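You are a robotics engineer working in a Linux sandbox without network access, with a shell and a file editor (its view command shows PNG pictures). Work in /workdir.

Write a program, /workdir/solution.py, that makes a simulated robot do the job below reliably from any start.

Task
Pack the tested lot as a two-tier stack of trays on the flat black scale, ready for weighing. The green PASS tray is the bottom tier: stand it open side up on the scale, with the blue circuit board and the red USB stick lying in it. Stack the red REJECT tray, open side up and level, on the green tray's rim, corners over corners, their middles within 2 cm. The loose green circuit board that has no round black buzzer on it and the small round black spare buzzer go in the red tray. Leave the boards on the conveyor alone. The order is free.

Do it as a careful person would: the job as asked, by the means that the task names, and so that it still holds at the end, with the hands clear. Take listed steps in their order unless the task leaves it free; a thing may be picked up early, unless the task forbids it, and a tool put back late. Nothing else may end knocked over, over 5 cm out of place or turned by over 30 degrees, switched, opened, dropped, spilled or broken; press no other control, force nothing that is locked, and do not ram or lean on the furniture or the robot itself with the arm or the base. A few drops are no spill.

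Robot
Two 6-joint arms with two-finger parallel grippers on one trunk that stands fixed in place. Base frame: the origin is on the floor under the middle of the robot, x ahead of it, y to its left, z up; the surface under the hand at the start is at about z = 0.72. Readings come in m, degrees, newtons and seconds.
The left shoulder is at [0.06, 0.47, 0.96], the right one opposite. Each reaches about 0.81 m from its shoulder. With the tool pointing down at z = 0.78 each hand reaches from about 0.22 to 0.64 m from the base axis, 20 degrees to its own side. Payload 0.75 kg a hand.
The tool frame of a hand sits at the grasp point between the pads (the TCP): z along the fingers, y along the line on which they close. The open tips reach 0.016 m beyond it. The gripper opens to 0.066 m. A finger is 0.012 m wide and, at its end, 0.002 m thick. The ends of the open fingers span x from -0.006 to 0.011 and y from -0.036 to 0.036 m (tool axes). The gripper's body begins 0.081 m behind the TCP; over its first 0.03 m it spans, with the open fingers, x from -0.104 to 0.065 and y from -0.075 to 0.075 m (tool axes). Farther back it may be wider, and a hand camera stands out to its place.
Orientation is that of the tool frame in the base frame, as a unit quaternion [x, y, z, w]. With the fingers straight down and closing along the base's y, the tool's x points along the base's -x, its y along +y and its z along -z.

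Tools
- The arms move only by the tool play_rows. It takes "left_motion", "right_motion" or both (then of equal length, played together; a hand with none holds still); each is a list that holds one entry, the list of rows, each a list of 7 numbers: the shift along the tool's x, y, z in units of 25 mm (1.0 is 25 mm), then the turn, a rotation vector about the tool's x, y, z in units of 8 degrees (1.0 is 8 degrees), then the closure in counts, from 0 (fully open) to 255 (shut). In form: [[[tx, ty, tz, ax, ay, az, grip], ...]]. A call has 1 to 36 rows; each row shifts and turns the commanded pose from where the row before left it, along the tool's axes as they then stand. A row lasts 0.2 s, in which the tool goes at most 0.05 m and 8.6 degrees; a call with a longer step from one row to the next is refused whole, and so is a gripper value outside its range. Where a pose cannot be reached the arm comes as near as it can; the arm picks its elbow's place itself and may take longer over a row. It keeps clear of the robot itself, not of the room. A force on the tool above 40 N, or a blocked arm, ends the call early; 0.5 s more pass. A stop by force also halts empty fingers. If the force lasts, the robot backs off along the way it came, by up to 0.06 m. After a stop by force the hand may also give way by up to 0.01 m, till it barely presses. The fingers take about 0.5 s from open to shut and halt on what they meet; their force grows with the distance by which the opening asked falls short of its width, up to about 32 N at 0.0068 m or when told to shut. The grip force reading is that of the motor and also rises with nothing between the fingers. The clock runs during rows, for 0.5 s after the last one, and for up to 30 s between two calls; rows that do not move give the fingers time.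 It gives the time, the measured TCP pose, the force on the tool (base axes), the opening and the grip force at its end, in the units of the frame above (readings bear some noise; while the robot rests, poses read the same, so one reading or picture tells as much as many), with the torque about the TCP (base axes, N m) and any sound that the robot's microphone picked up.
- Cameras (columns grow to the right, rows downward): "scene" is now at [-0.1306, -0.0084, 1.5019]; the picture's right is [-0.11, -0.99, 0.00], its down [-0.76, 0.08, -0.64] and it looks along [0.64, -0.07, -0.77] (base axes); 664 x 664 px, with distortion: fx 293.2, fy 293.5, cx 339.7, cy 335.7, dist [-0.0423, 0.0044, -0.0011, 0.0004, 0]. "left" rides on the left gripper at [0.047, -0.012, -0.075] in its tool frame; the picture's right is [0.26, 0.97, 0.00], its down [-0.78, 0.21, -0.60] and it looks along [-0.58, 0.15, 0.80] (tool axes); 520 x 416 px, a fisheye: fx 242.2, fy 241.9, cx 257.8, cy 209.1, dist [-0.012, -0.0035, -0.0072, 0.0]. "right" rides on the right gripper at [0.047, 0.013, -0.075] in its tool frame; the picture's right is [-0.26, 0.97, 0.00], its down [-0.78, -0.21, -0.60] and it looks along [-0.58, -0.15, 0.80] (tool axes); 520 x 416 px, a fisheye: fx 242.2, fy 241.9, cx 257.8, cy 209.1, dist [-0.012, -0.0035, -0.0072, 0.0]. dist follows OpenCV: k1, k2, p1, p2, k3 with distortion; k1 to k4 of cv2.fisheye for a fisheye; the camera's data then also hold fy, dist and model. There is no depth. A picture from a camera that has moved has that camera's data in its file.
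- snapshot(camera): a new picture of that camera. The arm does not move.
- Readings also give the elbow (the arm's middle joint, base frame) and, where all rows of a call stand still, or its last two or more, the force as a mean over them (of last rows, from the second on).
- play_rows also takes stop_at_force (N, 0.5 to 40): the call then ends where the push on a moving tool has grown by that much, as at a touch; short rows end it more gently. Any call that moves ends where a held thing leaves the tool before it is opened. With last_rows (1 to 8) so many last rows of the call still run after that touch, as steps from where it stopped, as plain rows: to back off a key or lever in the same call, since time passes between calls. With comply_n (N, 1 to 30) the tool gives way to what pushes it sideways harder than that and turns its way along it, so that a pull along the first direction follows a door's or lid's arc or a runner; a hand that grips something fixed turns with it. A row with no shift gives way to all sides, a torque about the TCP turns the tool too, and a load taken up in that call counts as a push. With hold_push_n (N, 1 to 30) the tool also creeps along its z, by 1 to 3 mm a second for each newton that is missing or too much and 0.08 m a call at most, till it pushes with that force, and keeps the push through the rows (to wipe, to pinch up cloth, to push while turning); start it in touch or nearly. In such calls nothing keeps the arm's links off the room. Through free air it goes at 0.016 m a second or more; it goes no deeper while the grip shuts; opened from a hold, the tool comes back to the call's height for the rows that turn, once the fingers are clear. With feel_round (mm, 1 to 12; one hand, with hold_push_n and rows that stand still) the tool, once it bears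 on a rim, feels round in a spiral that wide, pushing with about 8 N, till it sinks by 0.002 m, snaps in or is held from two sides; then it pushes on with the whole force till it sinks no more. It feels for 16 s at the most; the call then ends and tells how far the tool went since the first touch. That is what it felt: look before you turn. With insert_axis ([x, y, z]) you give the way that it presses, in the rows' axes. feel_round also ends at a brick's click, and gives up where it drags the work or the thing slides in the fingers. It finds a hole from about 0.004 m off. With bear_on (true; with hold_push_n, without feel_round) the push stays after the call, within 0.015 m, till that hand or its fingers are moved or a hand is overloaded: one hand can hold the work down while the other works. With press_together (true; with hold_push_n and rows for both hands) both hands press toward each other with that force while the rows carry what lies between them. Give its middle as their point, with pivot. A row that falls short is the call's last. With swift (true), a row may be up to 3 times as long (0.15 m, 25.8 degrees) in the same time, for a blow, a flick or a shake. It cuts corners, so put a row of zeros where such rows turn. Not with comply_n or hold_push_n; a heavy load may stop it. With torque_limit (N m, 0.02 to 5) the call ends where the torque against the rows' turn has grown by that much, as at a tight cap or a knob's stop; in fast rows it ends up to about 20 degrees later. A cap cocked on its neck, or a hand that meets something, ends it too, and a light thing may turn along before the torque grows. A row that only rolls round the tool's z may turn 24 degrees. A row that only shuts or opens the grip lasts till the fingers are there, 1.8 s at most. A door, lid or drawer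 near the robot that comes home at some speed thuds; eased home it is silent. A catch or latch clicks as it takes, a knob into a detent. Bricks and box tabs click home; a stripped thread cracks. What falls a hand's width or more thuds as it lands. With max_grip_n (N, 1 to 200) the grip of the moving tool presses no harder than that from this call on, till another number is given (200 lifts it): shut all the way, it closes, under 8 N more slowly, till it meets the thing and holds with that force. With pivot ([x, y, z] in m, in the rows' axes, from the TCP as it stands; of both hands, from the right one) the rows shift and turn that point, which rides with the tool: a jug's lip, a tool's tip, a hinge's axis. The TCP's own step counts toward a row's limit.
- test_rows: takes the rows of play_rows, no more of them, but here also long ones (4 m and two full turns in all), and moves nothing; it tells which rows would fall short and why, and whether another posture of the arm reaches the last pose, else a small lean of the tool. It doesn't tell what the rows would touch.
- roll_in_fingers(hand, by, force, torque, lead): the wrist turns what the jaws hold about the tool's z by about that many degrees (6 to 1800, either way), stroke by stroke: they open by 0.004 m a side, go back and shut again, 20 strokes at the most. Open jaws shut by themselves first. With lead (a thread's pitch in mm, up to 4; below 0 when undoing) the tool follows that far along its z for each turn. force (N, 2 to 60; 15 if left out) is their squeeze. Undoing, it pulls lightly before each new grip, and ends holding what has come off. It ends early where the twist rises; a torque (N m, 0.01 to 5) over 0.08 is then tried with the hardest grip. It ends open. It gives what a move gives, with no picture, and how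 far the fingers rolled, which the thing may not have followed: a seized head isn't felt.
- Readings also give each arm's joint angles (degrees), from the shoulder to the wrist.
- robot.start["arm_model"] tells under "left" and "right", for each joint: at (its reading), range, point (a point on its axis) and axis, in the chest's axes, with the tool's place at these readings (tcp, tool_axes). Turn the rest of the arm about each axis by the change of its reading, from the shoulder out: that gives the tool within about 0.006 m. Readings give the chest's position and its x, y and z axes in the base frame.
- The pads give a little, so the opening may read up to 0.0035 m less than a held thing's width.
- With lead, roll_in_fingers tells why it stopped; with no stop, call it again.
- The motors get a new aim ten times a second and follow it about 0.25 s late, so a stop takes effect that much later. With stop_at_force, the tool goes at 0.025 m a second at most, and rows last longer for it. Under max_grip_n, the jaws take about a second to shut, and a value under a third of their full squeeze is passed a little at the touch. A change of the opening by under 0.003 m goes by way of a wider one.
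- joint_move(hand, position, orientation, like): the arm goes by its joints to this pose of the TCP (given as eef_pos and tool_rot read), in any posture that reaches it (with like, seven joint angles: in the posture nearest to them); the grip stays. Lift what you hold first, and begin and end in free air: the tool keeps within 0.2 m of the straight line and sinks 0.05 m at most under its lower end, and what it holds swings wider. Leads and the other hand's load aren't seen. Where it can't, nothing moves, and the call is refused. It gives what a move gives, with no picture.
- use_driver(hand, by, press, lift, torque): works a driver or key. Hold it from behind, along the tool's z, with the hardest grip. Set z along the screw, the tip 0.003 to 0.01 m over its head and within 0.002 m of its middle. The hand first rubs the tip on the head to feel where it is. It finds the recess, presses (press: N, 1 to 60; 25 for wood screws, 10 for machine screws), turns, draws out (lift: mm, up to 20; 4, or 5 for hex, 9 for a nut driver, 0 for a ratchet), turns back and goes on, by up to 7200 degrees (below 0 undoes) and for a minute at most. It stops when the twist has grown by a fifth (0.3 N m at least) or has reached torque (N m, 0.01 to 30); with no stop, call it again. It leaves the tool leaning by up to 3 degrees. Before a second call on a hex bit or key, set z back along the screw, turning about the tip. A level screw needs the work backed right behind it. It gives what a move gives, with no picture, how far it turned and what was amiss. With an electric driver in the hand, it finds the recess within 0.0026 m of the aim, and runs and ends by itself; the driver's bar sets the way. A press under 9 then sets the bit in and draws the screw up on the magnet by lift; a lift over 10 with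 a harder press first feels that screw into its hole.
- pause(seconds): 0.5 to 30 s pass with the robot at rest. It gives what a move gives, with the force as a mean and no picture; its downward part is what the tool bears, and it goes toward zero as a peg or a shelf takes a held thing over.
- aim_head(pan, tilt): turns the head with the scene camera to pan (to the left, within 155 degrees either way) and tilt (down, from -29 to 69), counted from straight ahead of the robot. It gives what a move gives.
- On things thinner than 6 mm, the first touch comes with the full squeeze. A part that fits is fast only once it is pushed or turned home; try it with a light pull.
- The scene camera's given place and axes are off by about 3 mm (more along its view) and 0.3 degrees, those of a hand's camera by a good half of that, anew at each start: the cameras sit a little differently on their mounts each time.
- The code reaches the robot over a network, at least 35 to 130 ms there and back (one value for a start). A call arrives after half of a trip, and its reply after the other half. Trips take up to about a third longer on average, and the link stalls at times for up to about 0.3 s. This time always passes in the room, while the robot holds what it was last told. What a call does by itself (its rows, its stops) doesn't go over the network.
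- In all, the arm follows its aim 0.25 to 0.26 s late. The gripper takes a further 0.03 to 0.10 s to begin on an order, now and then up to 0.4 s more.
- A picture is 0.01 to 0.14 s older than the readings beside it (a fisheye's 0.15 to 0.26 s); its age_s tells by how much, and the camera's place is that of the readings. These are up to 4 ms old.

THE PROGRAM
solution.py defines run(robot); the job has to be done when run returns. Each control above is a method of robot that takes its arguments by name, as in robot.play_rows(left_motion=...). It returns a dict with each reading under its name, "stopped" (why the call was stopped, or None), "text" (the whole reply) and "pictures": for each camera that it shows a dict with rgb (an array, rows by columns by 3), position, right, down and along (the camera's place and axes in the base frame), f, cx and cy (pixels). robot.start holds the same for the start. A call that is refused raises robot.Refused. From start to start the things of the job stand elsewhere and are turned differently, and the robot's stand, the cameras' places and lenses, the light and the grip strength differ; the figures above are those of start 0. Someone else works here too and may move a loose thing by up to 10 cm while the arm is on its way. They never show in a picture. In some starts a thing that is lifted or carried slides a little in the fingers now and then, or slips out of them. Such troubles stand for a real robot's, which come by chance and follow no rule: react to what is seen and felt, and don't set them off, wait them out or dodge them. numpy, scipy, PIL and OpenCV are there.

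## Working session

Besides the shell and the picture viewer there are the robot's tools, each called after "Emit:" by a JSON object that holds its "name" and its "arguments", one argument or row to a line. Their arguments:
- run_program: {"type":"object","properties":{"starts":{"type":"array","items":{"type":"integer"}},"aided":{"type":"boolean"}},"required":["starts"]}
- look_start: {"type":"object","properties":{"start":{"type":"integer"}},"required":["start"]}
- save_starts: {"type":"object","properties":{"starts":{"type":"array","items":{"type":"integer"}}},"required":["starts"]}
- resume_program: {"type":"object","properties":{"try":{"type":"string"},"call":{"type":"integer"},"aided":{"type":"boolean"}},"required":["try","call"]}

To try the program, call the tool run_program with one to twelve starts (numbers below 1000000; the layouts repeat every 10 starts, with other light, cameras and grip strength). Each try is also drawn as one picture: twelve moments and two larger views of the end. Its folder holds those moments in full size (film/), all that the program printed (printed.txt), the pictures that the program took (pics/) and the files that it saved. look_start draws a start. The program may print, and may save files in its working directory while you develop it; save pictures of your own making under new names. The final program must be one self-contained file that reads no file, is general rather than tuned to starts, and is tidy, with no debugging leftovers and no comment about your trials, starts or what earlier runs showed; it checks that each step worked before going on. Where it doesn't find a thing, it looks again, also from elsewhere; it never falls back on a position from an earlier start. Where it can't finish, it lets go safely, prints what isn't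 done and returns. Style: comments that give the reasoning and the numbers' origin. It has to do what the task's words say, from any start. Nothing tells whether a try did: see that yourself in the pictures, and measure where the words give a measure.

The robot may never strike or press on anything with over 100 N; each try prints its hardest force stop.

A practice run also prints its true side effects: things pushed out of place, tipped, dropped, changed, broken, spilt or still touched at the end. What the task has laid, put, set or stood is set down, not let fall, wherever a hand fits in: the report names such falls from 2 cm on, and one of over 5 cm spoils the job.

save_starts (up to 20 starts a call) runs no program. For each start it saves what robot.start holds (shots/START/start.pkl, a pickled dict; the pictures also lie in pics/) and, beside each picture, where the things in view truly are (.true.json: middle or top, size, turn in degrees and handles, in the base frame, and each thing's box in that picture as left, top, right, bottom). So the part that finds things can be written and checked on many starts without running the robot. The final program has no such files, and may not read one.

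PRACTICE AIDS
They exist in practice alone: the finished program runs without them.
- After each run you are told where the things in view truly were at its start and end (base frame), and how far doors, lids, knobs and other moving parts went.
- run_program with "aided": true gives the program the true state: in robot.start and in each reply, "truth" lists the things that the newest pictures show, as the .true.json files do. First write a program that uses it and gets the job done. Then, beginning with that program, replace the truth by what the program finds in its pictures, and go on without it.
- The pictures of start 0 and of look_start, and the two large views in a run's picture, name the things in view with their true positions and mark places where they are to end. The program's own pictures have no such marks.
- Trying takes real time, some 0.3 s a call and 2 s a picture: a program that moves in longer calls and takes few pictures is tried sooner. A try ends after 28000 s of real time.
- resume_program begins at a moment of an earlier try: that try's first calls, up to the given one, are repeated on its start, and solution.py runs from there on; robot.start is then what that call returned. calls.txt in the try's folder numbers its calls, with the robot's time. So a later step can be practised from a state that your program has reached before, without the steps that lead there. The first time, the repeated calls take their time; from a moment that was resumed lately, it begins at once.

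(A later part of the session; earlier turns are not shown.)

Emit:
{"name": "run_program", "arguments": {
  "starts": [4100,4211,4322,4433,4544,4655,4766,4877,4988,5099]
}}

```text
start 4100: the program ran to its end; ended at 456 s after 227 calls; force stops 0; side effects: none; picture: runs/033_start4100/film.png
truly, at the start (base frame, m): pass tray middle [0.38, 0.102, 0.737], turned -90.0 degrees; kitchen scale pan top [0.428, -0.098, 0.738], turned -90.0 degrees; circuit board middle [0.546, 0.141, 0.727], turned -89.0 degrees; pass tray top [0.38, 0.102, 0.723], turned -90.0 degrees; usb stick middle [0.474, -0.226, 0.724], turned 5.0 degrees; reject tray middle [0.378, -0.402, 0.737], turned -90.0 degrees; circuit board without a buzzer middle [0.337, 0.368, 0.726], turned -82.0 degrees; reject tray top [0.378, -0.402, 0.723], turned -90.0 degrees; spare buzzer middle [0.612, -0.239, 0.725], turned -11.0 degrees; right switch lead middle [0.774, -0.233, 0.853]; kitchen scale tare button middle [0.324, -0.153, 0.739], slid to -0.0 (shut 0.0, open 0.002); kitchen scale middle [0.41, -0.098, 0.729], turned -90.0 degrees; right fibre loop middle [0.79, -0.29, 0.829]; right cylinder cable middle [0.782, -0.191, 0.851]; right second amplifier lead middle [0.792, -0.384, 0.822]; black stop button middle [0.6, 0.33, 0.779], slid to -0.0 (shut 0.0, open 0.005)
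truly, at the end (base frame, m): pass tray middle [0.425, -0.092, 0.755], turned -88.0 degrees; kitchen scale pan top [0.428, -0.098, 0.738], turned -90.0 degrees; pass tray top [0.425, -0.092, 0.741], turned -88.0 degrees; reject tray middle [0.423, -0.095, 0.79], turned 92.0 degrees; circuit board without a buzzer middle [0.424, -0.075, 0.783], turned 2.0 degrees; reject tray top [0.423, -0.095, 0.776], turned 92.0 degrees; spare buzzer middle [0.434, -0.135, 0.782], turned -39.0 degrees; kitchen scale tare button middle [0.324, -0.153, 0.739], slid to -0.0 (shut 0.0, open 0.002); station selector middle [0.6, 0.455, 0.784], turned to 60.0 degrees (shut 0.0, open 120.0); green start button middle [0.6, 0.39, 0.779], slid to -0.0 (shut 0.0, open 0.005); speed dial middle [0.6, 0.525, 0.784], turned to 60.0 degrees (shut 0.0, open 120.0); black stop button middle [0.6, 0.33, 0.779], slid to -0.0 (shut 0.0, open 0.005); direction switch middle [0.6, 0.595, 0.784], turned to 90.0 degrees (shut 0.0, open 90.0); kitchen scale middle [0.41, -0.098, 0.729], turned -90.0 degrees
truly, parts that move: kitchen scale tare button slides from 0 (shut) to 2 (open) mm: -0 at the start, -0 to -0 on the way, -0 at the end; black stop button slides from 0 (shut) to 5 (open) mm: -0 at the start, -0 to -0 on the way, -0 at the end; station selector turns from 0 (shut) to 120 (open) degrees: 60 at the start, 60 to 60 on the way, 60 at the end; right near clamp jaw slides from 0 (shut) to 60 (open) mm: 0.3 at the start, 0.3 to 0.3 on the way, 0.3 at the end; green start button slides from 0 (shut) to 5 (open) mm: -0 at the start, -0 to -0 on the way, -0 at the end; speed dial turns from 0 (shut) to 120 (open) degrees: 60 at the start, 60 to 60 on the way, 60 at the end; direction switch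 turns from 0 (shut) to 90 (open) degrees: 90 at the start, 90 to 90 on the way, 90 at the end; red emergency stop slides from 0 (shut) to 8 (open) mm: 0 at the start, 0 to 0 on the way, 0 at the end

start 4211: the program ran to its end; ended at 812 s after 406 calls; force stops 0; side effects: none; picture: runs/033_start4211/film.png
truly, at the start (base frame, m): pass tray middle [0.354, 0.275, 0.737], turned -91.0 degrees; kitchen scale pan top [0.428, 0.056, 0.738], turned -90.0 degrees; circuit board middle [0.486, 0.192, 0.727], turned 86.0 degrees; pass tray top [0.354, 0.275, 0.723], turned -91.0 degrees; usb stick middle [0.46, -0.325, 0.724], turned -70.0 degrees; reject tray middle [0.35, -0.175, 0.737], turned -90.0 degrees; circuit board without a buzzer middle [0.341, 0.479, 0.726], turned 156.0 degrees; reject tray top [0.35, -0.175, 0.723], turned -90.0 degrees; spare buzzer middle [0.465, -0.251, 0.725], turned -47.0 degrees; kitchen scale tare button middle [0.324, 0.001, 0.739], slid to -0.0 (shut 0.0, open 0.002); kitchen scale middle [0.41, 0.056, 0.729], turned -90.0 degrees; black stop button middle [0.6, 0.33, 0.779], slid to -0.0 (shut 0.0, open 0.005); green start button middle [0.6, 0.39, 0.779], slid to -0.0 (shut 0.0, open 0.005); number five board carrier middle [0.63, 0.106, 0.733], turned 0.0 degrees; red emergency stop middle [0.695, 0.335, 0.799], slid to 0.0 (shut 0.0, open 0.008); station selector middle [0.6, 0.455, 0.784], turned to 60.0 degrees (shut 0.0, open 120.0)
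truly, at the end (base frame, m): pass tray middle [0.412, 0.058, 0.755], turned -92.0 degrees; kitchen scale pan top [0.428, 0.056, 0.738], turned -90.0 degrees; pass tray top [0.412, 0.058, 0.741], turned -92.0 degrees; reject tray middle [0.412, 0.058, 0.79], turned -92.0 degrees; circuit board without a buzzer middle [0.414, 0.081, 0.783], turned -2.0 degrees; reject tray top [0.412, 0.058, 0.776], turned -92.0 degrees; spare buzzer middle [0.413, 0.019, 0.782], turned -19.0 degrees; station selector middle [0.6, 0.455, 0.784], turned to 60.0 degrees (shut 0.0, open 120.0); green start button middle [0.6, 0.39, 0.779], slid to -0.0 (shut 0.0, open 0.005); speed dial middle [0.6, 0.525, 0.784], turned to 60.0 degrees (shut 0.0, open 120.0); black stop button middle [0.6, 0.33, 0.779], slid to -0.0 (shut 0.0, open 0.005); direction switch middle [0.6, 0.595, 0.784], turned to 90.0 degrees (shut 0.0, open 90.0)
truly, parts that move: kitchen scale tare button slides from 0 (shut) to 2 (open) mm: -0 at the start, -0 to -0 on the way, -0 at the end; black stop button slides from 0 (shut) to 5 (open) mm: -0 at the start, -0 to -0 on the way, -0 at the end; green start button slides from 0 (shut) to 5 (open) mm: -0 at the start, -0 to -0 on the way, -0 at the end; red emergency stop slides from 0 (shut) to 8 (open) mm: 0 at the start, 0 to 0 on the way, 0 at the end; station selector turns from 0 (shut) to 120 (open) degrees: 60 at the start, 60 to 60 on the way, 60 at the end; speed dial turns from 0 (shut) to 120 (open) degrees: 60 at the start, 60 to 60 on the way, 60 at the end; direction switch turns from 0 (shut) to 90 (open) degrees: 90 at the start, 90 to 90 on the way, 90 at the end; main switch turns from 0 (shut) to 90 (open) degrees: 90 at the start, 90 to 90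 on the way, 90 at the end
Trying again, as the right hand met nothing where it should.
Trying again, as the red tray does not stand squarely on the green one.

start 4322: the program ran to its end; ended at 523 s after 245 calls; force stops 0; side effects: none; picture: runs/033_start4322/film.png
truly, at the start (base frame, m): pass tray middle [0.294, 0.134, 0.737], turned -89.0 degrees; kitchen scale pan top [0.378, -0.082, 0.738], turned -90.0 degrees; circuit board middle [0.457, 0.101, 0.727], turned 148.0 degrees; pass tray top [0.294, 0.134, 0.723], turned -89.0 degrees; usb stick middle [0.575, -0.283, 0.724], turned -105.0 degrees; reject tray middle [0.365, -0.406, 0.737], turned -90.0 degrees; circuit board without a buzzer middle [0.407, 0.346, 0.726], turned -90.0 degrees; reject tray top [0.365, -0.406, 0.723], turned -90.0 degrees; spare buzzer middle [0.565, -0.17, 0.725], turned -38.0 degrees; kitchen scale tare button middle [0.274, -0.137, 0.739], slid to -0.0 (shut 0.0, open 0.002); black stop button middle [0.55, 0.28, 0.779], slid to -0.0 (shut 0.0, open 0.005); kitchen scale middle [0.36, -0.082, 0.729], turned -90.0 degrees; green start button middle [0.55, 0.34, 0.779], slid to -0.0 (shut 0.0, open 0.005); red emergency stop middle [0.645, 0.285, 0.799], slid to 0.0 (shut 0.0, open 0.008); number five board carrier middle [0.58, -0.032, 0.733], turned 0.0 degrees; left switch lead middle [0.724, 0.217, 0.853]
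truly, at the end (base frame, m): pass tray middle [0.373, -0.077, 0.755], turned -90.0 degrees; kitchen scale pan top [0.378, -0.082, 0.738], turned -90.0 degrees; pass tray top [0.373, -0.077, 0.741], turned -90.0 degrees; reject tray middle [0.372, -0.079, 0.79], turned 90.0 degrees; circuit board without a buzzer middle [0.371, -0.06, 0.783], turned 179.0 degrees; reject tray top [0.372, -0.079, 0.776], turned 90.0 degrees; spare buzzer middle [0.385, -0.115, 0.782], turned -68.0 degrees; station selector middle [0.55, 0.405, 0.784], turned to 60.0 degrees (shut 0.0, open 120.0); speed dial middle [0.55, 0.475, 0.784], turned to 60.0 degrees (shut 0.0, open 120.0); kitchen scale tare button middle [0.274, -0.137, 0.739], slid to -0.0 (shut 0.0, open 0.002); green start button middle [0.55, 0.34, 0.779], slid to -0.0 (shut 0.0, open 0.005); direction switch middle [0.55, 0.545, 0.784], turned to 90.0 degrees (shut 0.0, open 90.0); black stop button middle [0.55, 0.28, 0.779], slid to -0.0 (shut 0.0, open 0.005); kitchen scale middle [0.36, -0.082, 0.729], turned -90.0 degrees; red emergency stop middle [0.645, 0.285, 0.799], slid to 0.0 (shut 0.0, open 0.008); blue spot switch middle [0.645, 0.615, 0.784], turned to 90.0 degrees (shut 0.0, open 90.0)
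truly, parts that move: kitchen scale tare button slides from 0 (shut) to 2 (open) mm: -0 at the start, -0 to -0 on the way, -0 at the end; black stop button slides from 0 (shut) to 5 (open) mm: -0 at the start, -0 to -0 on the way, -0 at the end; green start button slides from 0 (shut) to 5 (open) mm: -0 at the start, -0 to -0 on the way, -0 at the end; red emergency stop slides from 0 (shut) to 8 (open) mm: 0 at the start, 0 to 0 on the way, 0 at the end; speed dial turns from 0 (shut) to 120 (open) degrees: 60 at the start, 60 to 60 on the way, 60 at the end; station selector turns from 0 (shut) to 120 (open) degrees: 60 at the start, 60 to 60 on the way, 60 at the end; direction switch turns from 0 (shut) to 90 (open) degrees: 90 at the start, 90 to 90 on the way, 90 at the end; main switch turns from 0 (shut) to 90 (open) degrees: 90 at the start, 90 to 90 on the way, 90 at the end
Trying again, as a move was stopped in row 11 (right hand): the held thing left the tool; the commanded pose is now the measured one.

start 4433: the program ran to its end; ended at 423 s after 218 calls; force stops 0; side effects: none; picture: runs/033_start4433/film.png
truly, at the start (base frame, m): pass tray middle [0.294, 0.219, 0.737], turned 76.0 degrees; kitchen scale pan top [0.378, 0.023, 0.738], turned -90.0 degrees; circuit board middle [0.45, 0.228, 0.727], turned 155.0 degrees; pass tray top [0.294, 0.219, 0.723], turned 76.0 degrees; usb stick middle [0.375, -0.301, 0.724], turned 65.0 degrees; reject tray middle [0.3, -0.158, 0.737], turned -90.0 degrees; circuit board without a buzzer middle [0.392, 0.421, 0.726], turned -134.0 degrees; reject tray top [0.3, -0.158, 0.723], turned -90.0 degrees; spare buzzer middle [0.562, -0.117, 0.725], turned 48.0 degrees;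 black stop button middle [0.55, 0.28, 0.779], slid to -0.0 (shut 0.0, open 0.005); kitchen scale tare button middle [0.274, -0.032, 0.739], slid to -0.0 (shut 0.0, open 0.002); green start button middle [0.55, 0.34, 0.779], slid to -0.0 (shut 0.0, open 0.005); kitchen scale middle [0.36, 0.023, 0.729], turned -90.0 degrees; station selector middle [0.55, 0.405, 0.784], turned to 60.0 degrees (shut 0.0, open 120.0); red emergency stop middle [0.645, 0.285, 0.799], slid to 0.0 (shut 0.0, open 0.008); number five board carrier middle [0.58, 0.073, 0.733], turned 0.0 degrees
truly, at the end (base frame, m): pass tray middle [0.374, 0.017, 0.755], turned 90.0 degrees; kitchen scale pan top [0.378, 0.023, 0.738], turned -90.0 degrees; pass tray top [0.374, 0.017, 0.741], turned 90.0 degrees; reject tray middle [0.375, 0.017, 0.79], turned -90.0 degrees; circuit board without a buzzer middle [0.358, 0.039, 0.783], turned 180.0 degrees; reject tray top [0.375, 0.017, 0.776], turned -90.0 degrees; spare buzzer middle [0.387, -0.022, 0.782], turned -14.0 degrees; speed dial middle [0.55, 0.475, 0.784], turned to 60.0 degrees (shut 0.0, open 120.0); station selector middle [0.55, 0.405, 0.784], turned to 60.0 degrees (shut 0.0, open 120.0); direction switch middle [0.55, 0.545, 0.784], turned to 90.0 degrees (shut 0.0, open 90.0); green start button middle [0.55, 0.34, 0.779], slid to -0.0 (shut 0.0, open 0.005); black stop button middle [0.55, 0.28, 0.779], slid to -0.0 (shut 0.0, open 0.005); red emergency stop middle [0.645, 0.285, 0.799], slid to 0.0 (shut 0.0, open 0.008); kitchen scale tare button middle [0.274, -0.032, 0.739], slid to -0.0 (shut 0.0, open 0.002); blue spot switch middle [0.645, 0.615, 0.784], turned to 90.0 degrees (shut 0.0, open 90.0)
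truly, parts that move: black stop button slides from 0 (shut) to 5 (open) mm: -0 at the start, -0 to -0 on the way, -0 at the end; kitchen scale tare button slides from 0 (shut) to 2 (open) mm: -0 at the start, -0 to -0 on the way, -0 at the end; green start button slides from 0 (shut) to 5 (open) mm: -0 at the start, -0 to -0 on the way, -0 at the end; station selector turns from 0 (shut) to 120 (open) degrees: 60 at the start, 60 to 60 on the way, 60 at the end; red emergency stop slides from 0 (shut) to 8 (open) mm: 0 at the start, 0 to 0 on the way, 0 at the end; speed dial turns from 0 (shut) to 120 (open) degrees: 60 at the start, 60 to 60 on the way, 60 at the end; direction switch turns from 0 (shut) to 90 (open) degrees: 90 at the start, 90 to 90 on the way, 90 at the end; main switch turns from 0 (shut) to 90 (open) degrees: 90 at the start, 90 to 90 on the way, 90 at the end

start 4544: the program ran to its end; ended at 461 s after 219 calls; force stops 0; side effects: none; picture: runs/033_start4544/film.png
truly, at the start (base frame, m): pass tray middle [0.38, 0.154, 0.737], turned -90.0 degrees; kitchen scale pan top [0.428, -0.046, 0.738], turned -90.0 degrees; circuit board middle [0.495, 0.171, 0.727], turned 0.0 degrees; pass tray top [0.38, 0.154, 0.723], turned -90.0 degrees; usb stick middle [0.571, -0.342, 0.724], turned 155.0 degrees; reject tray middle [0.36, -0.314, 0.737], turned -90.0 degrees; circuit board without a buzzer middle [0.414, 0.321, 0.726], turned 144.0 degrees; reject tray top [0.36, -0.314, 0.723], turned -90.0 degrees; spare buzzer middle [0.55, -0.109, 0.725], turned -87.0 degrees; kitchen scale tare button middle [0.324, -0.101, 0.739], slid to -0.0 (shut 0.0, open 0.002); black stop button middle [0.6, 0.33, 0.779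], slid to -0.0 (shut 0.0, open 0.005); kitchen scale middle [0.41, -0.046, 0.729], turned -90.0 degrees; station selector middle [0.6, 0.455, 0.784], turned to 60.0 degrees (shut 0.0, open 120.0); red emergency stop middle [0.695, 0.335, 0.799], slid to 0.0 (shut 0.0, open 0.008); number five board carrier middle [0.63, 0.004, 0.733], turned 0.0 degrees; left switch lead middle [0.774, 0.267, 0.853]
truly, at the end (base frame, m): pass tray middle [0.419, -0.048, 0.755], turned -90.0 degrees; kitchen scale pan top [0.428, -0.046, 0.738], turned -90.0 degrees; pass tray top [0.419, -0.048, 0.741], turned -90.0 degrees; reject tray middle [0.422, -0.047, 0.79], turned 90.0 degrees; circuit board without a buzzer middle [0.423, -0.065, 0.783], turned 179.0 degrees; reject tray top [0.422, -0.047, 0.776], turned 90.0 degrees; spare buzzer middle [0.412, -0.004, 0.782], turned 58.0 degrees; station selector middle [0.6, 0.455, 0.784], turned to 60.0 degrees (shut 0.0, open 120.0); green start button middle [0.6, 0.39, 0.779], slid to -0.0 (shut 0.0, open 0.005); kitchen scale tare button middle [0.324, -0.101, 0.739], slid to -0.0 (shut 0.0, open 0.002); speed dial middle [0.6, 0.525, 0.784], turned to 60.0 degrees (shut 0.0, open 120.0); black stop button middle [0.6, 0.33, 0.779], slid to -0.0 (shut 0.0, open 0.005); direction switch middle [0.6, 0.595, 0.784], turned to 90.0 degrees (shut 0.0, open 90.0); kitchen scale middle [0.41, -0.046, 0.729], turned -90.0 degrees
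truly, parts that move: kitchen scale tare button slides from 0 (shut) to 2 (open) mm: -0 at the start, -0 to -0 on the way, -0 at the end; black stop button slides from 0 (shut) to 5 (open) mm: -0 at the start, -0 to -0 on the way, -0 at the end; station selector turns from 0 (shut) to 120 (open) degrees: 60 at the start, 60 to 60 on the way, 60 at the end; red emergency stop slides from 0 (shut) to 8 (open) mm: 0 at the start, 0 to 0 on the way, 0 at the end; speed dial turns from 0 (shut) to 120 (open) degrees: 60 at the start, 60 to 60 on the way, 60 at the end; direction switch turns from 0 (shut) to 90 (open) degrees: 90 at the start, 90 to 90 on the way, 90 at the end; main switch turns from 0 (shut) to 90 (open) degrees: 90 at the start, 90 to 90 on the way, 90 at the end; green start button slides from 0 (shut) to 5 (open) mm: -0 at the start, -0 to -0 on the way, -0 at the end

start 4655: the program ran to its end; ended at 488 s after 246 calls; force stops 0; side effects: none; picture: runs/033_start4655/film.png
truly, at the start (base frame, m): pass tray middle [0.304, 0.098, 0.737], turned -175.0 degrees; kitchen scale pan top [0.378, -0.09, 0.738], turned -90.0 degrees; circuit board middle [0.526, 0.157, 0.727], turned 90.0 degrees; pass tray top [0.304, 0.098, 0.723], turned -175.0 degrees; usb stick middle [0.496, -0.336, 0.724], turned -40.0 degrees; reject tray middle [0.331, -0.336, 0.737], turned -90.0 degrees; circuit board without a buzzer middle [0.305, 0.235, 0.726], turned -52.0 degrees; reject tray top [0.331, -0.336, 0.723], turned -90.0 degrees; spare buzzer middle [0.45, -0.24, 0.725], turned 177.0 degrees; kitchen scale middle [0.36, -0.09, 0.729], turned -90.0 degrees; right switch lead middle [0.724, -0.233, 0.853]; black stop button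 middle [0.55, 0.33, 0.779], slid to -0.0 (shut 0.0, open 0.005); number five board carrier middle [0.58, -0.04, 0.733], turned 0.0 degrees; right fibre loop middle [0.74, -0.29, 0.829]; right second amplifier lead middle [0.742, -0.384, 0.822]; kitchen scale tare button middle [0.274, -0.145, 0.739], slid to -0.0 (shut 0.0, open 0.002)
truly, at the end (base frame, m): pass tray middle [0.373, -0.078, 0.755], turned 91.0 degrees; kitchen scale pan top [0.378, -0.09, 0.738], turned -90.0 degrees; pass tray top [0.373, -0.078, 0.741], turned 91.0 degrees; reject tray middle [0.372, -0.079, 0.79], turned -89.0 degrees; circuit board without a buzzer middle [0.37, -0.059, 0.783], turned 0.0 degrees; reject tray top [0.372, -0.079, 0.776], turned -89.0 degrees; spare buzzer middle [0.359, -0.118, 0.782], turned -152.0 degrees; station selector middle [0.55, 0.455, 0.784], turned to 60.0 degrees (shut 0.0, open 120.0); green start button middle [0.55, 0.39, 0.779], slid to -0.0 (shut 0.0, open 0.005); kitchen scale tare button middle [0.274, -0.145, 0.739], slid to -0.0 (shut 0.0, open 0.002); speed dial middle [0.55, 0.525, 0.784], turned to 60.0 degrees (shut 0.0, open 120.0); black stop button middle [0.55, 0.33, 0.779], slid to -0.0 (shut 0.0, open 0.005); kitchen scale middle [0.36, -0.09, 0.729], turned -90.0 degrees; main switch middle [0.55, 0.665, 0.784], turned to 90.0 degrees (shut 0.0, open 90.0); red emergency stop middle [0.645, 0.335, 0.799], slid to 0.0 (shut 0.0, open 0.008)
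truly, parts that move: black stop button slides from 0 (shut) to 5 (open) mm: -0 at the start, -0 to -0 on the way, -0 at the end; kitchen scale tare button slides from 0 (shut) to 2 (open) mm: -0 at the start, -0 to -0 on the way, -0 at the end; station selector turns from 0 (shut) to 120 (open) degrees: 60 at the start, 60 to 60 on the way, 60 at the end; green start button slides from 0 (shut) to 5 (open) mm: -0 at the start, -0 to -0 on the way, -0 at the end; speed dial turns from 0 (shut) to 120 (open) degrees: 60 at the start, 60 to 60 on the way, 60 at the end; direction switch turns from 0 (shut) to 90 (open) degrees: 90 at the start, 90 to 90 on the way, 90 at the end; right near clamp jaw slides from 0 (shut) to 60 (open) mm: 0.3 at the start, 0.3 to 0.3 on the way, 0.3 at the end; red emergency stop slides from 0 (shut) to 8 (open) mm: 0 at the start, 0 to 0 on the way, 0 at the end

start 4766: the program ran to its end; ended at 719 s after 305 calls; force stops 0; side effects: buzzer tipped; picture: runs/033_start4766/film.png
truly, at the start (base frame, m): pass tray middle [0.383, 0.231, 0.737], turned 100.0 degrees; kitchen scale pan top [0.428, 0.041, 0.738], turned -90.0 degrees; circuit board middle [0.546, 0.221, 0.727], turned 145.0 degrees; pass tray top [0.383, 0.231, 0.723], turned 100.0 degrees; usb stick middle [0.52, -0.351, 0.724], turned -8.0 degrees; reject tray middle [0.377, -0.272, 0.737], turned -90.0 degrees; circuit board without a buzzer middle [0.473, 0.396, 0.726], turned -7.0 degrees; reject tray top [0.377, -0.272, 0.723], turned -90.0 degrees; spare buzzer middle [0.526, -0.144, 0.725], turned 100.0 degrees; kitchen scale tare button middle [0.324, -0.014, 0.739], slid to -0.0 (shut 0.0, open 0.002); kitchen scale middle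 [0.41, 0.041, 0.729], turned -90.0 degrees; black stop button middle [0.6, 0.33, 0.779], slid to -0.0 (shut 0.0, open 0.005); green start button middle [0.6, 0.39, 0.779], slid to -0.0 (shut 0.0, open 0.005); number five board carrier middle [0.63, 0.091, 0.733], turned 0.0 degrees; right switch lead middle [0.774, -0.233, 0.853]; right cylinder cable middle [0.782, -0.191, 0.851]
truly, at the end (base frame, m): pass tray middle [0.42, 0.043, 0.755], turned 90.0 degrees; circuit board middle [0.423, 0.063, 0.749], turned -1.0 degrees; pass tray top [0.42, 0.043, 0.741], turned 90.0 degrees; reject tray middle [0.42, 0.041, 0.79], turned -90.0 degrees; circuit board without a buzzer middle [0.423, 0.061, 0.783], turned 0.0 degrees; reject tray top [0.42, 0.041, 0.776], turned -90.0 degrees; station selector middle [0.6, 0.455, 0.784], turned to 60.0 degrees (shut 0.0, open 120.0); green start button middle [0.6, 0.39, 0.779], slid to -0.0 (shut 0.0, open 0.005); speed dial middle [0.6, 0.525, 0.784], turned to 60.0 degrees (shut 0.0, open 120.0); black stop button middle [0.6, 0.33, 0.779], slid to -0.0 (shut 0.0, open 0.005); direction switch middle [0.6, 0.595, 0.784], turned to 90.0 degrees (shut 0.0, open 90.0); main switch middle [0.6, 0.665, 0.784], turned to 90.0 degrees (shut 0.0, open 90.0); kitchen scale tare button middle [0.324, -0.014, 0.739], slid to -0.0 (shut 0.0, open 0.002)
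truly, parts that move: kitchen scale tare button slides from 0 (shut) to 2 (open) mm: -0 at the start, -0 to -0 on the way, -0 at the end; black stop button slides from 0 (shut) to 5 (open) mm: -0 at the start, -0 to -0 on the way, -0 at the end; green start button slides from 0 (shut) to 5 (open) mm: -0 at the start, -0 to -0 on the way, -0 at the end; station selector turns from 0 (shut) to 120 (open) degrees: 60 at the start, 60 to 60 on the way, 60 at the end; speed dial turns from 0 (shut) to 120 (open) degrees: 60 at the start, 60 to 60 on the way, 60 at the end; direction switch turns from 0 (shut) to 90 (open) degrees: 90 at the start, 90 to 90 on the way, 90 at the end; main switch turns from 0 (shut) to 90 (open) degrees: 90 at the start, 90 to 90 on the way, 90 at the end; red emergency stop slides from 0 (shut) to 8 (open) mm: 0 at the start, 0 to 0 on the way, 0 at the end
Trying again, as the fingers missed the buzzer.
Trying again, as the buzzer is nowhere to be seen.
Trying again, as the buzzer is nowhere to be seen.
Trying again, as the buzzer is nowhere to be seen.
Trying again, as the buzzer is nowhere to be seen.
Trying again, as the buzzer is nowhere to be seen.
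Not done: putting the buzzer in the red tray.

start 4877: the program ran to its end; ended at 448 s after 221 calls; force stops 0; side effects: none; picture: runs/033_start4877/film.png
truly, at the start (base frame, m): pass tray middle [0.363, 0.213, 0.737], turned -174.0 degrees; kitchen scale pan top [0.378, -0.116, 0.738], turned -90.0 degrees; circuit board middle [0.468, 0.099, 0.727], turned 90.0 degrees; pass tray top [0.363, 0.213, 0.723], turned -174.0 degrees; usb stick middle [0.514, -0.249, 0.724], turned -29.0 degrees; reject tray middle [0.346, -0.367, 0.737], turned -90.0 degrees; circuit board without a buzzer middle [0.368, 0.357, 0.726], turned 174.0 degrees; reject tray top [0.346, -0.367, 0.723], turned -90.0 degrees; spare buzzer middle [0.462, -0.26, 0.725], turned 29.0 degrees; black stop button middle [0.55, 0.28, 0.779], slid to -0.0 (shut 0.0, open 0.005); green start button middle [0.55, 0.34, 0.779], slid to -0.0 (shut 0.0, open 0.005); kitchen scale tare button middle [0.274, -0.171, 0.739], slid to -0.0 (shut 0.0, open 0.002); kitchen scale middle [0.36, -0.116, 0.729], turned -90.0 degrees; red emergency stop middle [0.645, 0.285, 0.799], slid to 0.0 (shut 0.0, open 0.008); station selector middle [0.55, 0.405, 0.784], turned to 60.0 degrees (shut 0.0, open 120.0); left switch lead middle [0.724, 0.217, 0.853]
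truly, at the end (base frame, m): pass tray middle [0.369, -0.119, 0.755], turned 89.0 degrees; kitchen scale pan top [0.378, -0.116, 0.738], turned -90.0 degrees; pass tray top [0.369, -0.119, 0.741], turned 89.0 degrees; reject tray middle [0.366, -0.118, 0.79], turned 89.0 degrees; circuit board without a buzzer middle [0.37, -0.101, 0.783], turned 179.0 degrees; reject tray top [0.366, -0.118, 0.776], turned 89.0 degrees; spare buzzer middle [0.353, -0.161, 0.782], turned 59.0 degrees; kitchen scale tare button middle [0.274, -0.171, 0.739], slid to -0.0 (shut 0.0, open 0.002); station selector middle [0.55, 0.405, 0.784], turned to 60.0 degrees (shut 0.0, open 120.0); speed dial middle [0.55, 0.475, 0.784], turned to 60.0 degrees (shut 0.0, open 120.0); green start button middle [0.55, 0.34, 0.779], slid to -0.0 (shut 0.0, open 0.005); direction switch middle [0.55, 0.545, 0.784], turned to 90.0 degrees (shut 0.0, open 90.0); black stop button middle [0.55, 0.28, 0.779], slid to -0.0 (shut 0.0, open 0.005); kitchen scale middle [0.36, -0.116, 0.729], turned -90.0 degrees; red emergency stop middle [0.645, 0.285, 0.799], slid to 0.0 (shut 0.0, open 0.008); blue spot switch middle [0.645, 0.615, 0.784], turned to 90.0 degrees (shut 0.0, open 90.0)
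truly, parts that move: black stop button slides from 0 (shut) to 5 (open) mm: -0 at the start, -0 to -0 on the way, -0 at the end; green start button slides from 0 (shut) to 5 (open) mm: -0 at the start, -0 to -0 on the way, -0 at the end; kitchen scale tare button slides from 0 (shut) to 2 (open) mm: -0 at the start, -0 to -0 on the way, -0 at the end; red emergency stop slides from 0 (shut) to 8 (open) mm: 0 at the start, 0 to 0 on the way, 0 at the end; station selector turns from 0 (shut) to 120 (open) degrees: 60 at the start, 60 to 60 on the way, 60 at the end; speed dial turns from 0 (shut) to 120 (open) degrees: 60 at the start, 60 to 60 on the way, 60 at the end; direction switch turns from 0 (shut) to 90 (open) degrees: 90 at the start, 90 to 90 on the way, 90 at the end; right near clamp jaw slides from 0 (shut) to 60 (open) mm: 0.3 at the start, 0.3 to 0.3 on the way, 0.3 at the end

start 4988: the program ran to its end; ended at 446 s after 224 calls; force stops 0; side effects: none; picture: runs/033_start4988/film.png
truly, at the start (base frame, m): pass tray middle [0.298, 0.158, 0.737], turned 100.0 degrees; kitchen scale pan top [0.407, -0.05, 0.738], turned -90.0 degrees; circuit board middle [0.483, 0.155, 0.727], turned 113.0 degrees; pass tray top [0.298, 0.158, 0.723], turned 100.0 degrees; usb stick middle [0.465, -0.292, 0.724], turned -173.0 degrees; reject tray middle [0.299, -0.365, 0.737], turned -90.0 degrees; circuit board without a buzzer middle [0.455, 0.359, 0.726], turned -85.0 degrees; reject tray top [0.299, -0.365, 0.723], turned -90.0 degrees; spare buzzer middle [0.537, -0.135, 0.725], turned 171.0 degrees; kitchen scale tare button middle [0.303, -0.105, 0.739], slid to -0.0 (shut 0.0, open 0.002); black stop button middle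 [0.55, 0.28, 0.779], slid to -0.0 (shut 0.0, open 0.005); kitchen scale middle [0.389, -0.05, 0.729], turned -90.0 degrees; green start button middle [0.55, 0.34, 0.779], slid to -0.0 (shut 0.0, open 0.005); red emergency stop middle [0.645, 0.285, 0.799], slid to 0.0 (shut 0.0, open 0.008); station selector middle [0.55, 0.405, 0.784], turned to 60.0 degrees (shut 0.0, open 120.0); left switch lead middle [0.724, 0.217, 0.853]
truly, at the end (base frame, m): pass tray middle [0.39, -0.053, 0.755], turned 88.0 degrees; kitchen scale pan top [0.407, -0.05, 0.738], turned -90.0 degrees; pass tray top [0.39, -0.053, 0.741], turned 88.0 degrees; reject tray middle [0.389, -0.052, 0.79], turned 89.0 degrees; circuit board without a buzzer middle [0.39, -0.071, 0.783], turned 179.0 degrees; reject tray top [0.389, -0.052, 0.776], turned 89.0 degrees; spare buzzer middle [0.374, -0.01, 0.782], turned -129.0 degrees; station selector middle [0.55, 0.405, 0.784], turned to 60.0 degrees (shut 0.0, open 120.0); speed dial middle [0.55, 0.475, 0.784], turned to 60.0 degrees (shut 0.0, open 120.0); direction switch middle [0.55, 0.545, 0.784], turned to 90.0 degrees (shut 0.0, open 90.0); green start button middle [0.55, 0.34, 0.779], slid to -0.0 (shut 0.0, open 0.005); black stop button middle [0.55, 0.28, 0.779], slid to -0.0 (shut 0.0, open 0.005); kitchen scale tare button middle [0.303, -0.105, 0.739], slid to -0.0 (shut 0.0, open 0.002); red emergency stop middle [0.645, 0.285, 0.799], slid to 0.0 (shut 0.0, open 0.008); kitchen scale middle [0.389, -0.05, 0.729], turned -90.0 degrees
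truly, parts that move: kitchen scale tare button slides from 0 (shut) to 2 (open) mm: -0 at the start, -0 to -0 on the way, -0 at the end; black stop button slides from 0 (shut) to 5 (open) mm: -0 at the start, -0 to -0 on the way, -0 at the end; green start button slides from 0 (shut) to 5 (open) mm: -0 at the start, -0 to -0 on the way, -0 at the end; red emergency stop slides from 0 (shut) to 8 (open) mm: 0 at the start, 0 to 0 on the way, 0 at the end; station selector turns from 0 (shut) to 120 (open) degrees: 60 at the start, 60 to 60 on the way, 60 at the end; speed dial turns from 0 (shut) to 120 (open) degrees: 60 at the start, 60 to 60 on the way, 60 at the end; direction switch turns from 0 (shut) to 90 (open) degrees: 90 at the start, 90 to 90 on the way, 90 at the end; main switch turns from 0 (shut) to 90 (open) degrees: 90 at the start, 90 to 90 on the way, 90 at the end

start 5099: the program ran to its end; ended at 422 s after 210 calls; force stops 0; side effects: none; picture: runs/033_start5099/film.png
truly, at the start (base frame, m): pass tray middle [0.347, 0.221, 0.737], turned -107.0 degrees; kitchen scale pan top [0.395, 0.0, 0.738], turned -90.0 degrees; circuit board middle [0.597, 0.196, 0.727], turned -130.0 degrees; pass tray top [0.347, 0.221, 0.723], turned -107.0 degrees; usb stick middle [0.568, -0.347, 0.724], turned 168.0 degrees; reject tray middle [0.36, -0.296, 0.737], turned -90.0 degrees; circuit board without a buzzer middle [0.477, 0.331, 0.726], turned 7.0 degrees; reject tray top [0.36, -0.296, 0.723], turned -90.0 degrees; spare buzzer middle [0.401, -0.111, 0.725], turned 0.0 degrees; kitchen scale tare button middle [0.291, -0.055, 0.739], slid to -0.0 (shut 0.0, open 0.002); kitchen scale middle [0.377, 0.0, 0.729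], turned -90.0 degrees; number five board carrier middle [0.597, 0.05, 0.733], turned 0.0 degrees; black stop button middle [0.6, 0.33, 0.779], slid to -0.0 (shut 0.0, open 0.005); green start button middle [0.6, 0.39, 0.779], slid to -0.0 (shut 0.0, open 0.005); red emergency stop middle [0.695, 0.335, 0.799], slid to 0.0 (shut 0.0, open 0.008); right cylinder cable middle [0.782, -0.191, 0.851]
truly, at the end (base frame, m): pass tray middle [0.385, -0.003, 0.755], turned -91.0 degrees; kitchen scale pan top [0.395, 0.0, 0.738], turned -90.0 degrees; pass tray top [0.385, -0.003, 0.741], turned -91.0 degrees; reject tray middle [0.384, -0.004, 0.79], turned -91.0 degrees; circuit board without a buzzer middle [0.385, 0.016, 0.783], turned -1.0 degrees; reject tray top [0.384, -0.004, 0.776], turned -91.0 degrees; spare buzzer middle [0.399, -0.043, 0.782], turned -3.0 degrees; station selector middle [0.6, 0.455, 0.784], turned to 60.0 degrees (shut 0.0, open 120.0); green start button middle [0.6, 0.39, 0.779], slid to -0.0 (shut 0.0, open 0.005); speed dial middle [0.6, 0.525, 0.784], turned to 60.0 degrees (shut 0.0, open 120.0); black stop button middle [0.6, 0.33, 0.779], slid to -0.0 (shut 0.0, open 0.005); direction switch middle [0.6, 0.595, 0.784], turned to 90.0 degrees (shut 0.0, open 90.0); kitchen scale tare button middle [0.291, -0.055, 0.739], slid to -0.0 (shut 0.0, open 0.002); red emergency stop middle [0.695, 0.335, 0.799], slid to 0.0 (shut 0.0, open 0.008)
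truly, parts that move: kitchen scale tare button slides from 0 (shut) to 2 (open) mm: -0 at the start, -0 to -0 on the way, -0 at the end; black stop button slides from 0 (shut) to 5 (open) mm: -0 at the start, -0 to -0 on the way, -0 at the end; green start button slides from 0 (shut) to 5 (open) mm: -0 at the start, -0 to -0 on the way, -0 at the end; red emergency stop slides from 0 (shut) to 8 (open) mm: 0 at the start, 0 to 0 on the way, 0 at the end; station selector turns from 0 (shut) to 120 (open) degrees: 60 at the start, 60 to 60 on the way, 60 at the end; speed dial turns from 0 (shut) to 120 (open) degrees: 60 at the start, 60 to 60 on the way, 60 at the end; direction switch turns from 0 (shut) to 90 (open) degrees: 90 at the start, 90 to 90 on the way, 90 at the end; main switch turns from 0 (shut) to 90 (open) degrees: 90 at the start, 90 to 90 on the way, 90 at the end
```

```bash
cd /workdir; ls runs/033_start4766 runs/033_start4766/pics | head -120 | tr '\n' ' '; echo; sed -n '1,3p' runs/033_start4766/calls.txt; grep -n "" runs/033_start4766/calls.txt | sed -n '150,200p' | cut -c1-220; cat dev/sheet.py
```

```text
runs/033_start4766: calls.txt film film.png pics printed.txt solution.py  runs/033_start4766/pics: 000_left.json 000_left.png 000_right.json 000_right.png 000_scene.json 000_scene.png 007_scene.json 007_scene.png 011_left.json 011_left.png 016_left.json 016_left.png 024_left.json 024_left.png 041_scene.json 041_scene.png 044_right.json 044_right.png 048_right.json 048_right.png 050_right.json 050_right.png 063_right.json 063_right.png 082_right.json 082_right.png 085_scene.json 085_scene.png 088_left.json 088_left.png 093_left.json 093_left.png 095_left.json 095_left.png 111_left.json 111_left.png 129_left.json 129_left.png 132_scene.json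 132_scene.png 136_right.json 136_right.png 140_right.json 140_right.png 147_left.json 147_left.png 150_left.json 150_left.png 152_left.json 152_left.png 154_left.json 154_left.png 161_left.json 161_left.png 167_left.json 167_left.png 169_scene.json 169_scene.png 172_right.json 172_right.png 175_right.json 175_right.png 177_right.json 177_right.png 191_scene.json 191_scene.png 193_right.json 193_right.png 196_right.json 196_right.png 198_right.json 198_right.png 201_left.json 201_left.png 204_left.json 204_left.png 207_right.json 207_right.png 209_right.json 209_right.png 213_left.json 213_left.png 215_left.json 215_left.png 217_scene.json 217_scene.png 219_left.json 219_left.png 222_left.json 222_left.png 225_left.json 225_left.png 237_left.json 237_left.png 255_left.json 255_left.png 258_scene.json 258_scene.png 260_right.json 260_right.png 262_right.json 262_right.png 265_left.json 265_left.png 267_left.json 267_left.png 271_right.json 271_right.png 273_right.json 273_right.png 276_left.json 
1 1.4 s aim_head
2 2.2 s joint_move
3 3.1 s joint_move
150:150 324.2 s play_rows
151:151 325.4 s play_rows
152:152 326.6 s play_rows
153:153 327.8 s play_rows
154:154 328.8 s play_rows
155:155 330.0 s play_rows
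156:156 331.2 s play_rows
157:157 333.5 s play_rows
158:158 335.7 s play_rows
159:159 339.8 s play_rows
160:160 339.9 s snapshot
161:161 350.8 s play_rows
162:162 350.9 s snapshot
163:163 358.2 s play_rows
164:164 358.4 s snapshot
165:165 362.8 s play_rows
166:166 362.9 s snapshot
167:167 367.8 s play_rows
168:168 374.0 s play_rows
169:169 374.1 s snapshot
170:170 379.1 s play_rows
171:171 379.4 s snapshot
172:172 384.1 s play_rows
173:173 389.1 s play_rows
174:174 389.2 s snapshot
175:175 394.7 s play_rows
176:176 394.8 s snapshot
177:177 398.4 s play_rows
178:178 403.3 s play_rows
179:179 403.4 s snapshot
180:180 408.6 s play_rows
181:181 408.7 s snapshot
182:182 412.5 s play_rows
183:183 412.6 s snapshot
184:184 426.3 s play_rows
185:185 426.4 s snapshot
186:186 431.3 s play_rows
187:187 432.9 s play_rows
188:188 433.0 s snapshot
189:189 436.0 s play_rows
190:190 436.1 s snapshot
191:191 437.9 s play_rows
192:192 439.5 s play_rows
193:193 440.7 s play_rows
194:194 441.9 s play_rows
195:195 443.2 s play_rows
196:196 444.4 s play_rows
197:197 445.6 s play_rows
198:198 446.8 s play_rows
199:199 447.8 s play_rows
200:200 449.0 s play_rows
import sys,cv2,numpy as np,glob,os
def sheet(files,out,cols=3,fx=1.25,crop=None):
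    ims=[]
    for f in files:
        im=cv2.imread(f)
        if crop: im=im[crop[1]:crop[3],crop[0]:crop[2]]
        elif im.shape[0]!=416: im=cv2.resize(im[150:566,72:592],(520,416))
        im=cv2.resize(im,None,fx=fx,fy=fx,interpolation=cv2.INTER_CUBIC)
        cv2.putText(im,os.path.basename(f)[:-4],(5,18),0,0.6,(0,255,255),2)
        ims.append(im)
    while len(ims)%cols: ims.append(ims[0]*0)
    cv2.imwrite(out,np.vstack([np.hstack(ims[i:i+cols]) for i in range(0,len(ims),cols)]))
if __name__=='__main__':
    d=sys.argv[1]; cols=int(sys.argv[2]); fx=float(sys.argv[3])
    fs=[sorted(glob.glob(f'{d}/pics/{int(n):03d}_*.png'))[0] for n in sys.argv[4:]]
    sheet(fs,'v/a.png',cols,fx)
```

```bash
cd /workdir && python3 dev/sheet.py runs/033_start4766 3 1.1 172 175 177 191 193 196; cat runs/033_start4766/pics/177_right.json | head -40 | tr -d ' \n'
```

```text
{"position":[0.4891,-0.187,0.8326],"right":[-0.7269,0.6844,0.0574],"down":[0.5225,0.4969,0.6929],"along":[0.4456,0.5337,-0.7187],"f":242.2,"cx":257.8,"cy":209.1,"fy":241.9,"dist":[-0.012,-0.0035,-0.0072,0.0],"model":"fisheye","age_s":0.245}
```

View /workdir/v/a.png

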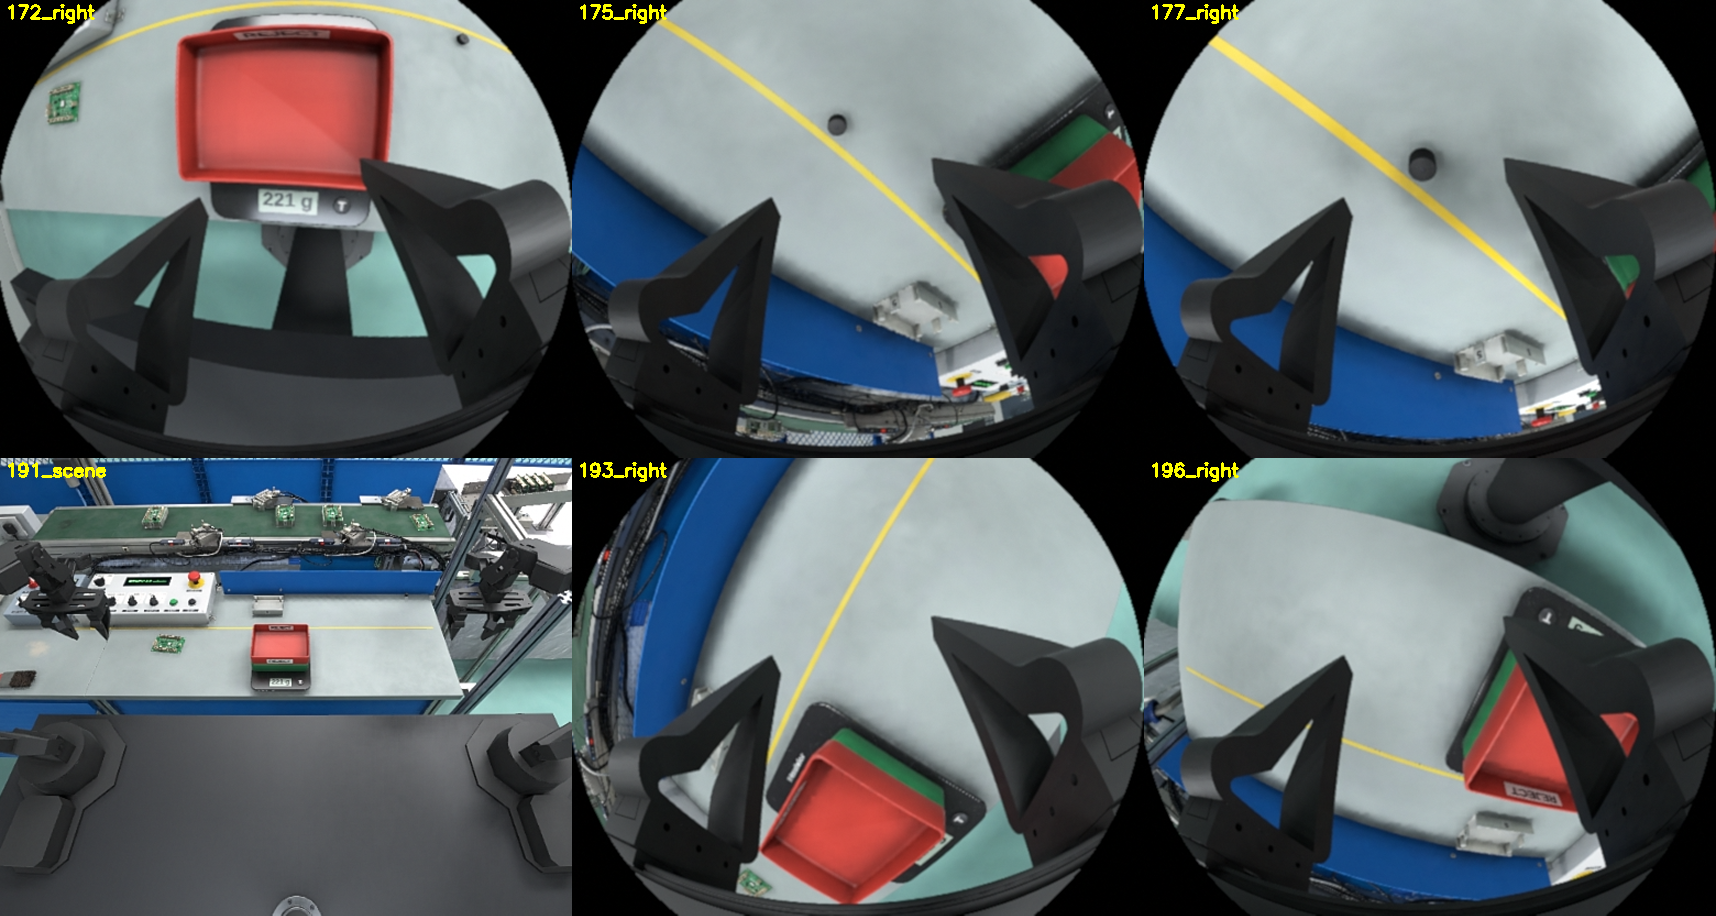

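```bash
cd /workdir && sed -n '188,208p' runs/033_start4766/calls.txt | tr '\n' ';'; cat > solution.py <<'E'
import numpy as np
def run(robot):
    s=robot.start
    def show(tag,r):
        print(tag,np.round(r['right_eef_pos'],4),np.round(r['right_tool_rot'],3),r['right_finger_gap'],r['right_finger_force'],r['right_force'])
    show('at',s)
    r=robot.snapshot(camera='right')
    for t in r.get('truth',[]):
        if 'buzzer' in t['name'] and 'board' not in t['name']: print(t)
E
```

```text
188 433.0 s snapshot;189 436.0 s play_rows;190 436.1 s snapshot;191 437.9 s play_rows;192 439.5 s play_rows;193 440.7 s play_rows;194 441.9 s play_rows;195 443.2 s play_rows;196 444.4 s play_rows;197 445.6 s play_rows;198 446.8 s play_rows;199 447.8 s play_rows;200 449.0 s play_rows;201 456.9 s play_rows;202 456.9 s snapshot;203 458.4 s play_rows;204 460.0 s play_rows;205 461.4 s play_rows;206 462.6 s play_rows;207 463.8 s play_rows;208 465.1 s play_rows;
```

Emit:
{"name": "resume_program", "arguments": {
  "try": "033_start4766",
  "call": 198,
  "aided": true
}}

```text
start 4766: the program ran to its end; ended at 444 s after 1 calls; force stops 0; side effects: board is still touched; buzzer was dropped, not set down; picture: runs/034_start4766/film.png
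truly, at the start (base frame, m): pass tray middle [0.383, 0.231, 0.737], turned 100.0 degrees; kitchen scale pan top [0.428, 0.041, 0.738], turned -90.0 degrees; circuit board middle [0.546, 0.221, 0.727], turned 145.0 degrees; pass tray top [0.383, 0.231, 0.723], turned 100.0 degrees; usb stick middle [0.52, -0.351, 0.724], turned -8.0 degrees; reject tray middle [0.377, -0.272, 0.737], turned -90.0 degrees; circuit board without a buzzer middle [0.473, 0.396, 0.726], turned -7.0 degrees; reject tray top [0.377, -0.272, 0.723], turned -90.0 degrees; spare buzzer middle [0.526, -0.144, 0.725], turned 100.0 degrees; kitchen scale tare button middle [0.324, -0.014, 0.739], slid to -0.0 (shut 0.0, open 0.002); kitchen scale middle [0.41, 0.041, 0.729], turned -90.0 degrees; black stop button middle [0.6, 0.33, 0.779], slid to -0.0 (shut 0.0, open 0.005); green start button middle [0.6, 0.39, 0.779], slid to -0.0 (shut 0.0, open 0.005); number five board carrier middle [0.63, 0.091, 0.733], turned 0.0 degrees; right switch lead middle [0.774, -0.233, 0.853]; right cylinder cable middle [0.782, -0.191, 0.851]
truly, at the end (base frame, m): pass tray middle [0.42, 0.041, 0.755], turned 90.0 degrees; kitchen scale pan top [0.428, 0.041, 0.738], turned -90.0 degrees; circuit board middle [0.422, 0.064, 0.749], turned -1.0 degrees; pass tray top [0.42, 0.041, 0.741], turned 90.0 degrees; usb stick middle [0.41, -0.004, 0.746], turned -1.0 degrees; reject tray middle [0.421, 0.043, 0.79], turned -90.0 degrees; circuit board without a buzzer middle [0.475, 0.396, 0.726], turned -7.0 degrees; reject tray top [0.421, 0.043, 0.776], turned -90.0 degrees; spare buzzer middle [0.522, -0.115, 0.725], turned 97.0 degrees; green start button middle [0.6, 0.39, 0.779], slid to -0.0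 (shut 0.0, open 0.005); black stop button middle [0.6, 0.33, 0.779], slid to -0.0 (shut 0.0, open 0.005); speed dial middle [0.6, 0.525, 0.784], turned to 60.0 degrees (shut 0.0, open 120.0); direction switch middle [0.6, 0.595, 0.784], turned to 90.0 degrees (shut 0.0, open 90.0); red emergency stop middle [0.695, 0.335, 0.799], slid to 0.0 (shut 0.0, open 0.008); main switch middle [0.6, 0.665, 0.784], turned to 90.0 degrees (shut 0.0, open 90.0); left amplifier lead middle [0.786, 0.443, 0.814]
truly, parts that move: kitchen scale tare button slides from 0 (shut) to 2 (open) mm: -0 at the start, -0 to -0 on the way, -0 at the end; black stop button slides from 0 (shut) to 5 (open) mm: -0 at the start, -0 to -0 on the way, -0 at the end; green start button slides from 0 (shut) to 5 (open) mm: -0 at the start, -0 to -0 on the way, -0 at the end; station selector turns from 0 (shut) to 120 (open) degrees: 60 at the start, 60 to 60 on the way, 60 at the end; speed dial turns from 0 (shut) to 120 (open) degrees: 60 at the start, 60 to 60 on the way, 60 at the end; direction switch turns from 0 (shut) to 90 (open) degrees: 90 at the start, 90 to 90 on the way, 90 at the end; main switch turns from 0 (shut) to 90 (open) degrees: 90 at the start, 90 to 90 on the way, 90 at the end; red emergency stop slides from 0 (shut) to 8 (open) mm: 0 at the start, 0 to 0 on the way, 0 at the end
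at [ 0.2859 -0.3636  0.9888] [-0.01   1.     0.019  0.001] 0.0659 0.1 [1.9, 0.5, 0.2]
{'name': 'spare buzzer', 'centre': [0.522, -0.115, 0.725], 'size': [0.013, 0.013, 0.01], 'yaw': 97.0, 'tilt': 0, 'foot_top_z': [0.72, 0.73]}
```

```bash
cd /workdir && grep snapshot runs/033_start4766/calls.txt | sed -n '27,31p'; sed -n '144,162p' runs/033_start4766/calls.txt | tr '\n' ';'
```

```text
142 308.1 s snapshot
145 316.7 s snapshot
147 319.8 s snapshot
160 339.9 s snapshot
162 350.9 s snapshot
144 316.6 s play_rows;145 316.7 s snapshot;146 319.7 s play_rows;147 319.8 s snapshot;148 321.6 s play_rows;149 323.0 s play_rows;150 324.2 s play_rows;151 325.4 s play_rows;152 326.6 s play_rows;153 327.8 s play_rows;154 328.8 s play_rows;155 330.0 s play_rows;156 331.2 s play_rows;157 333.5 s play_rows;158 335.7 s play_rows;159 339.8 s play_rows;160 339.9 s snapshot;161 350.8 s play_rows;162 350.9 s snapshot;
```

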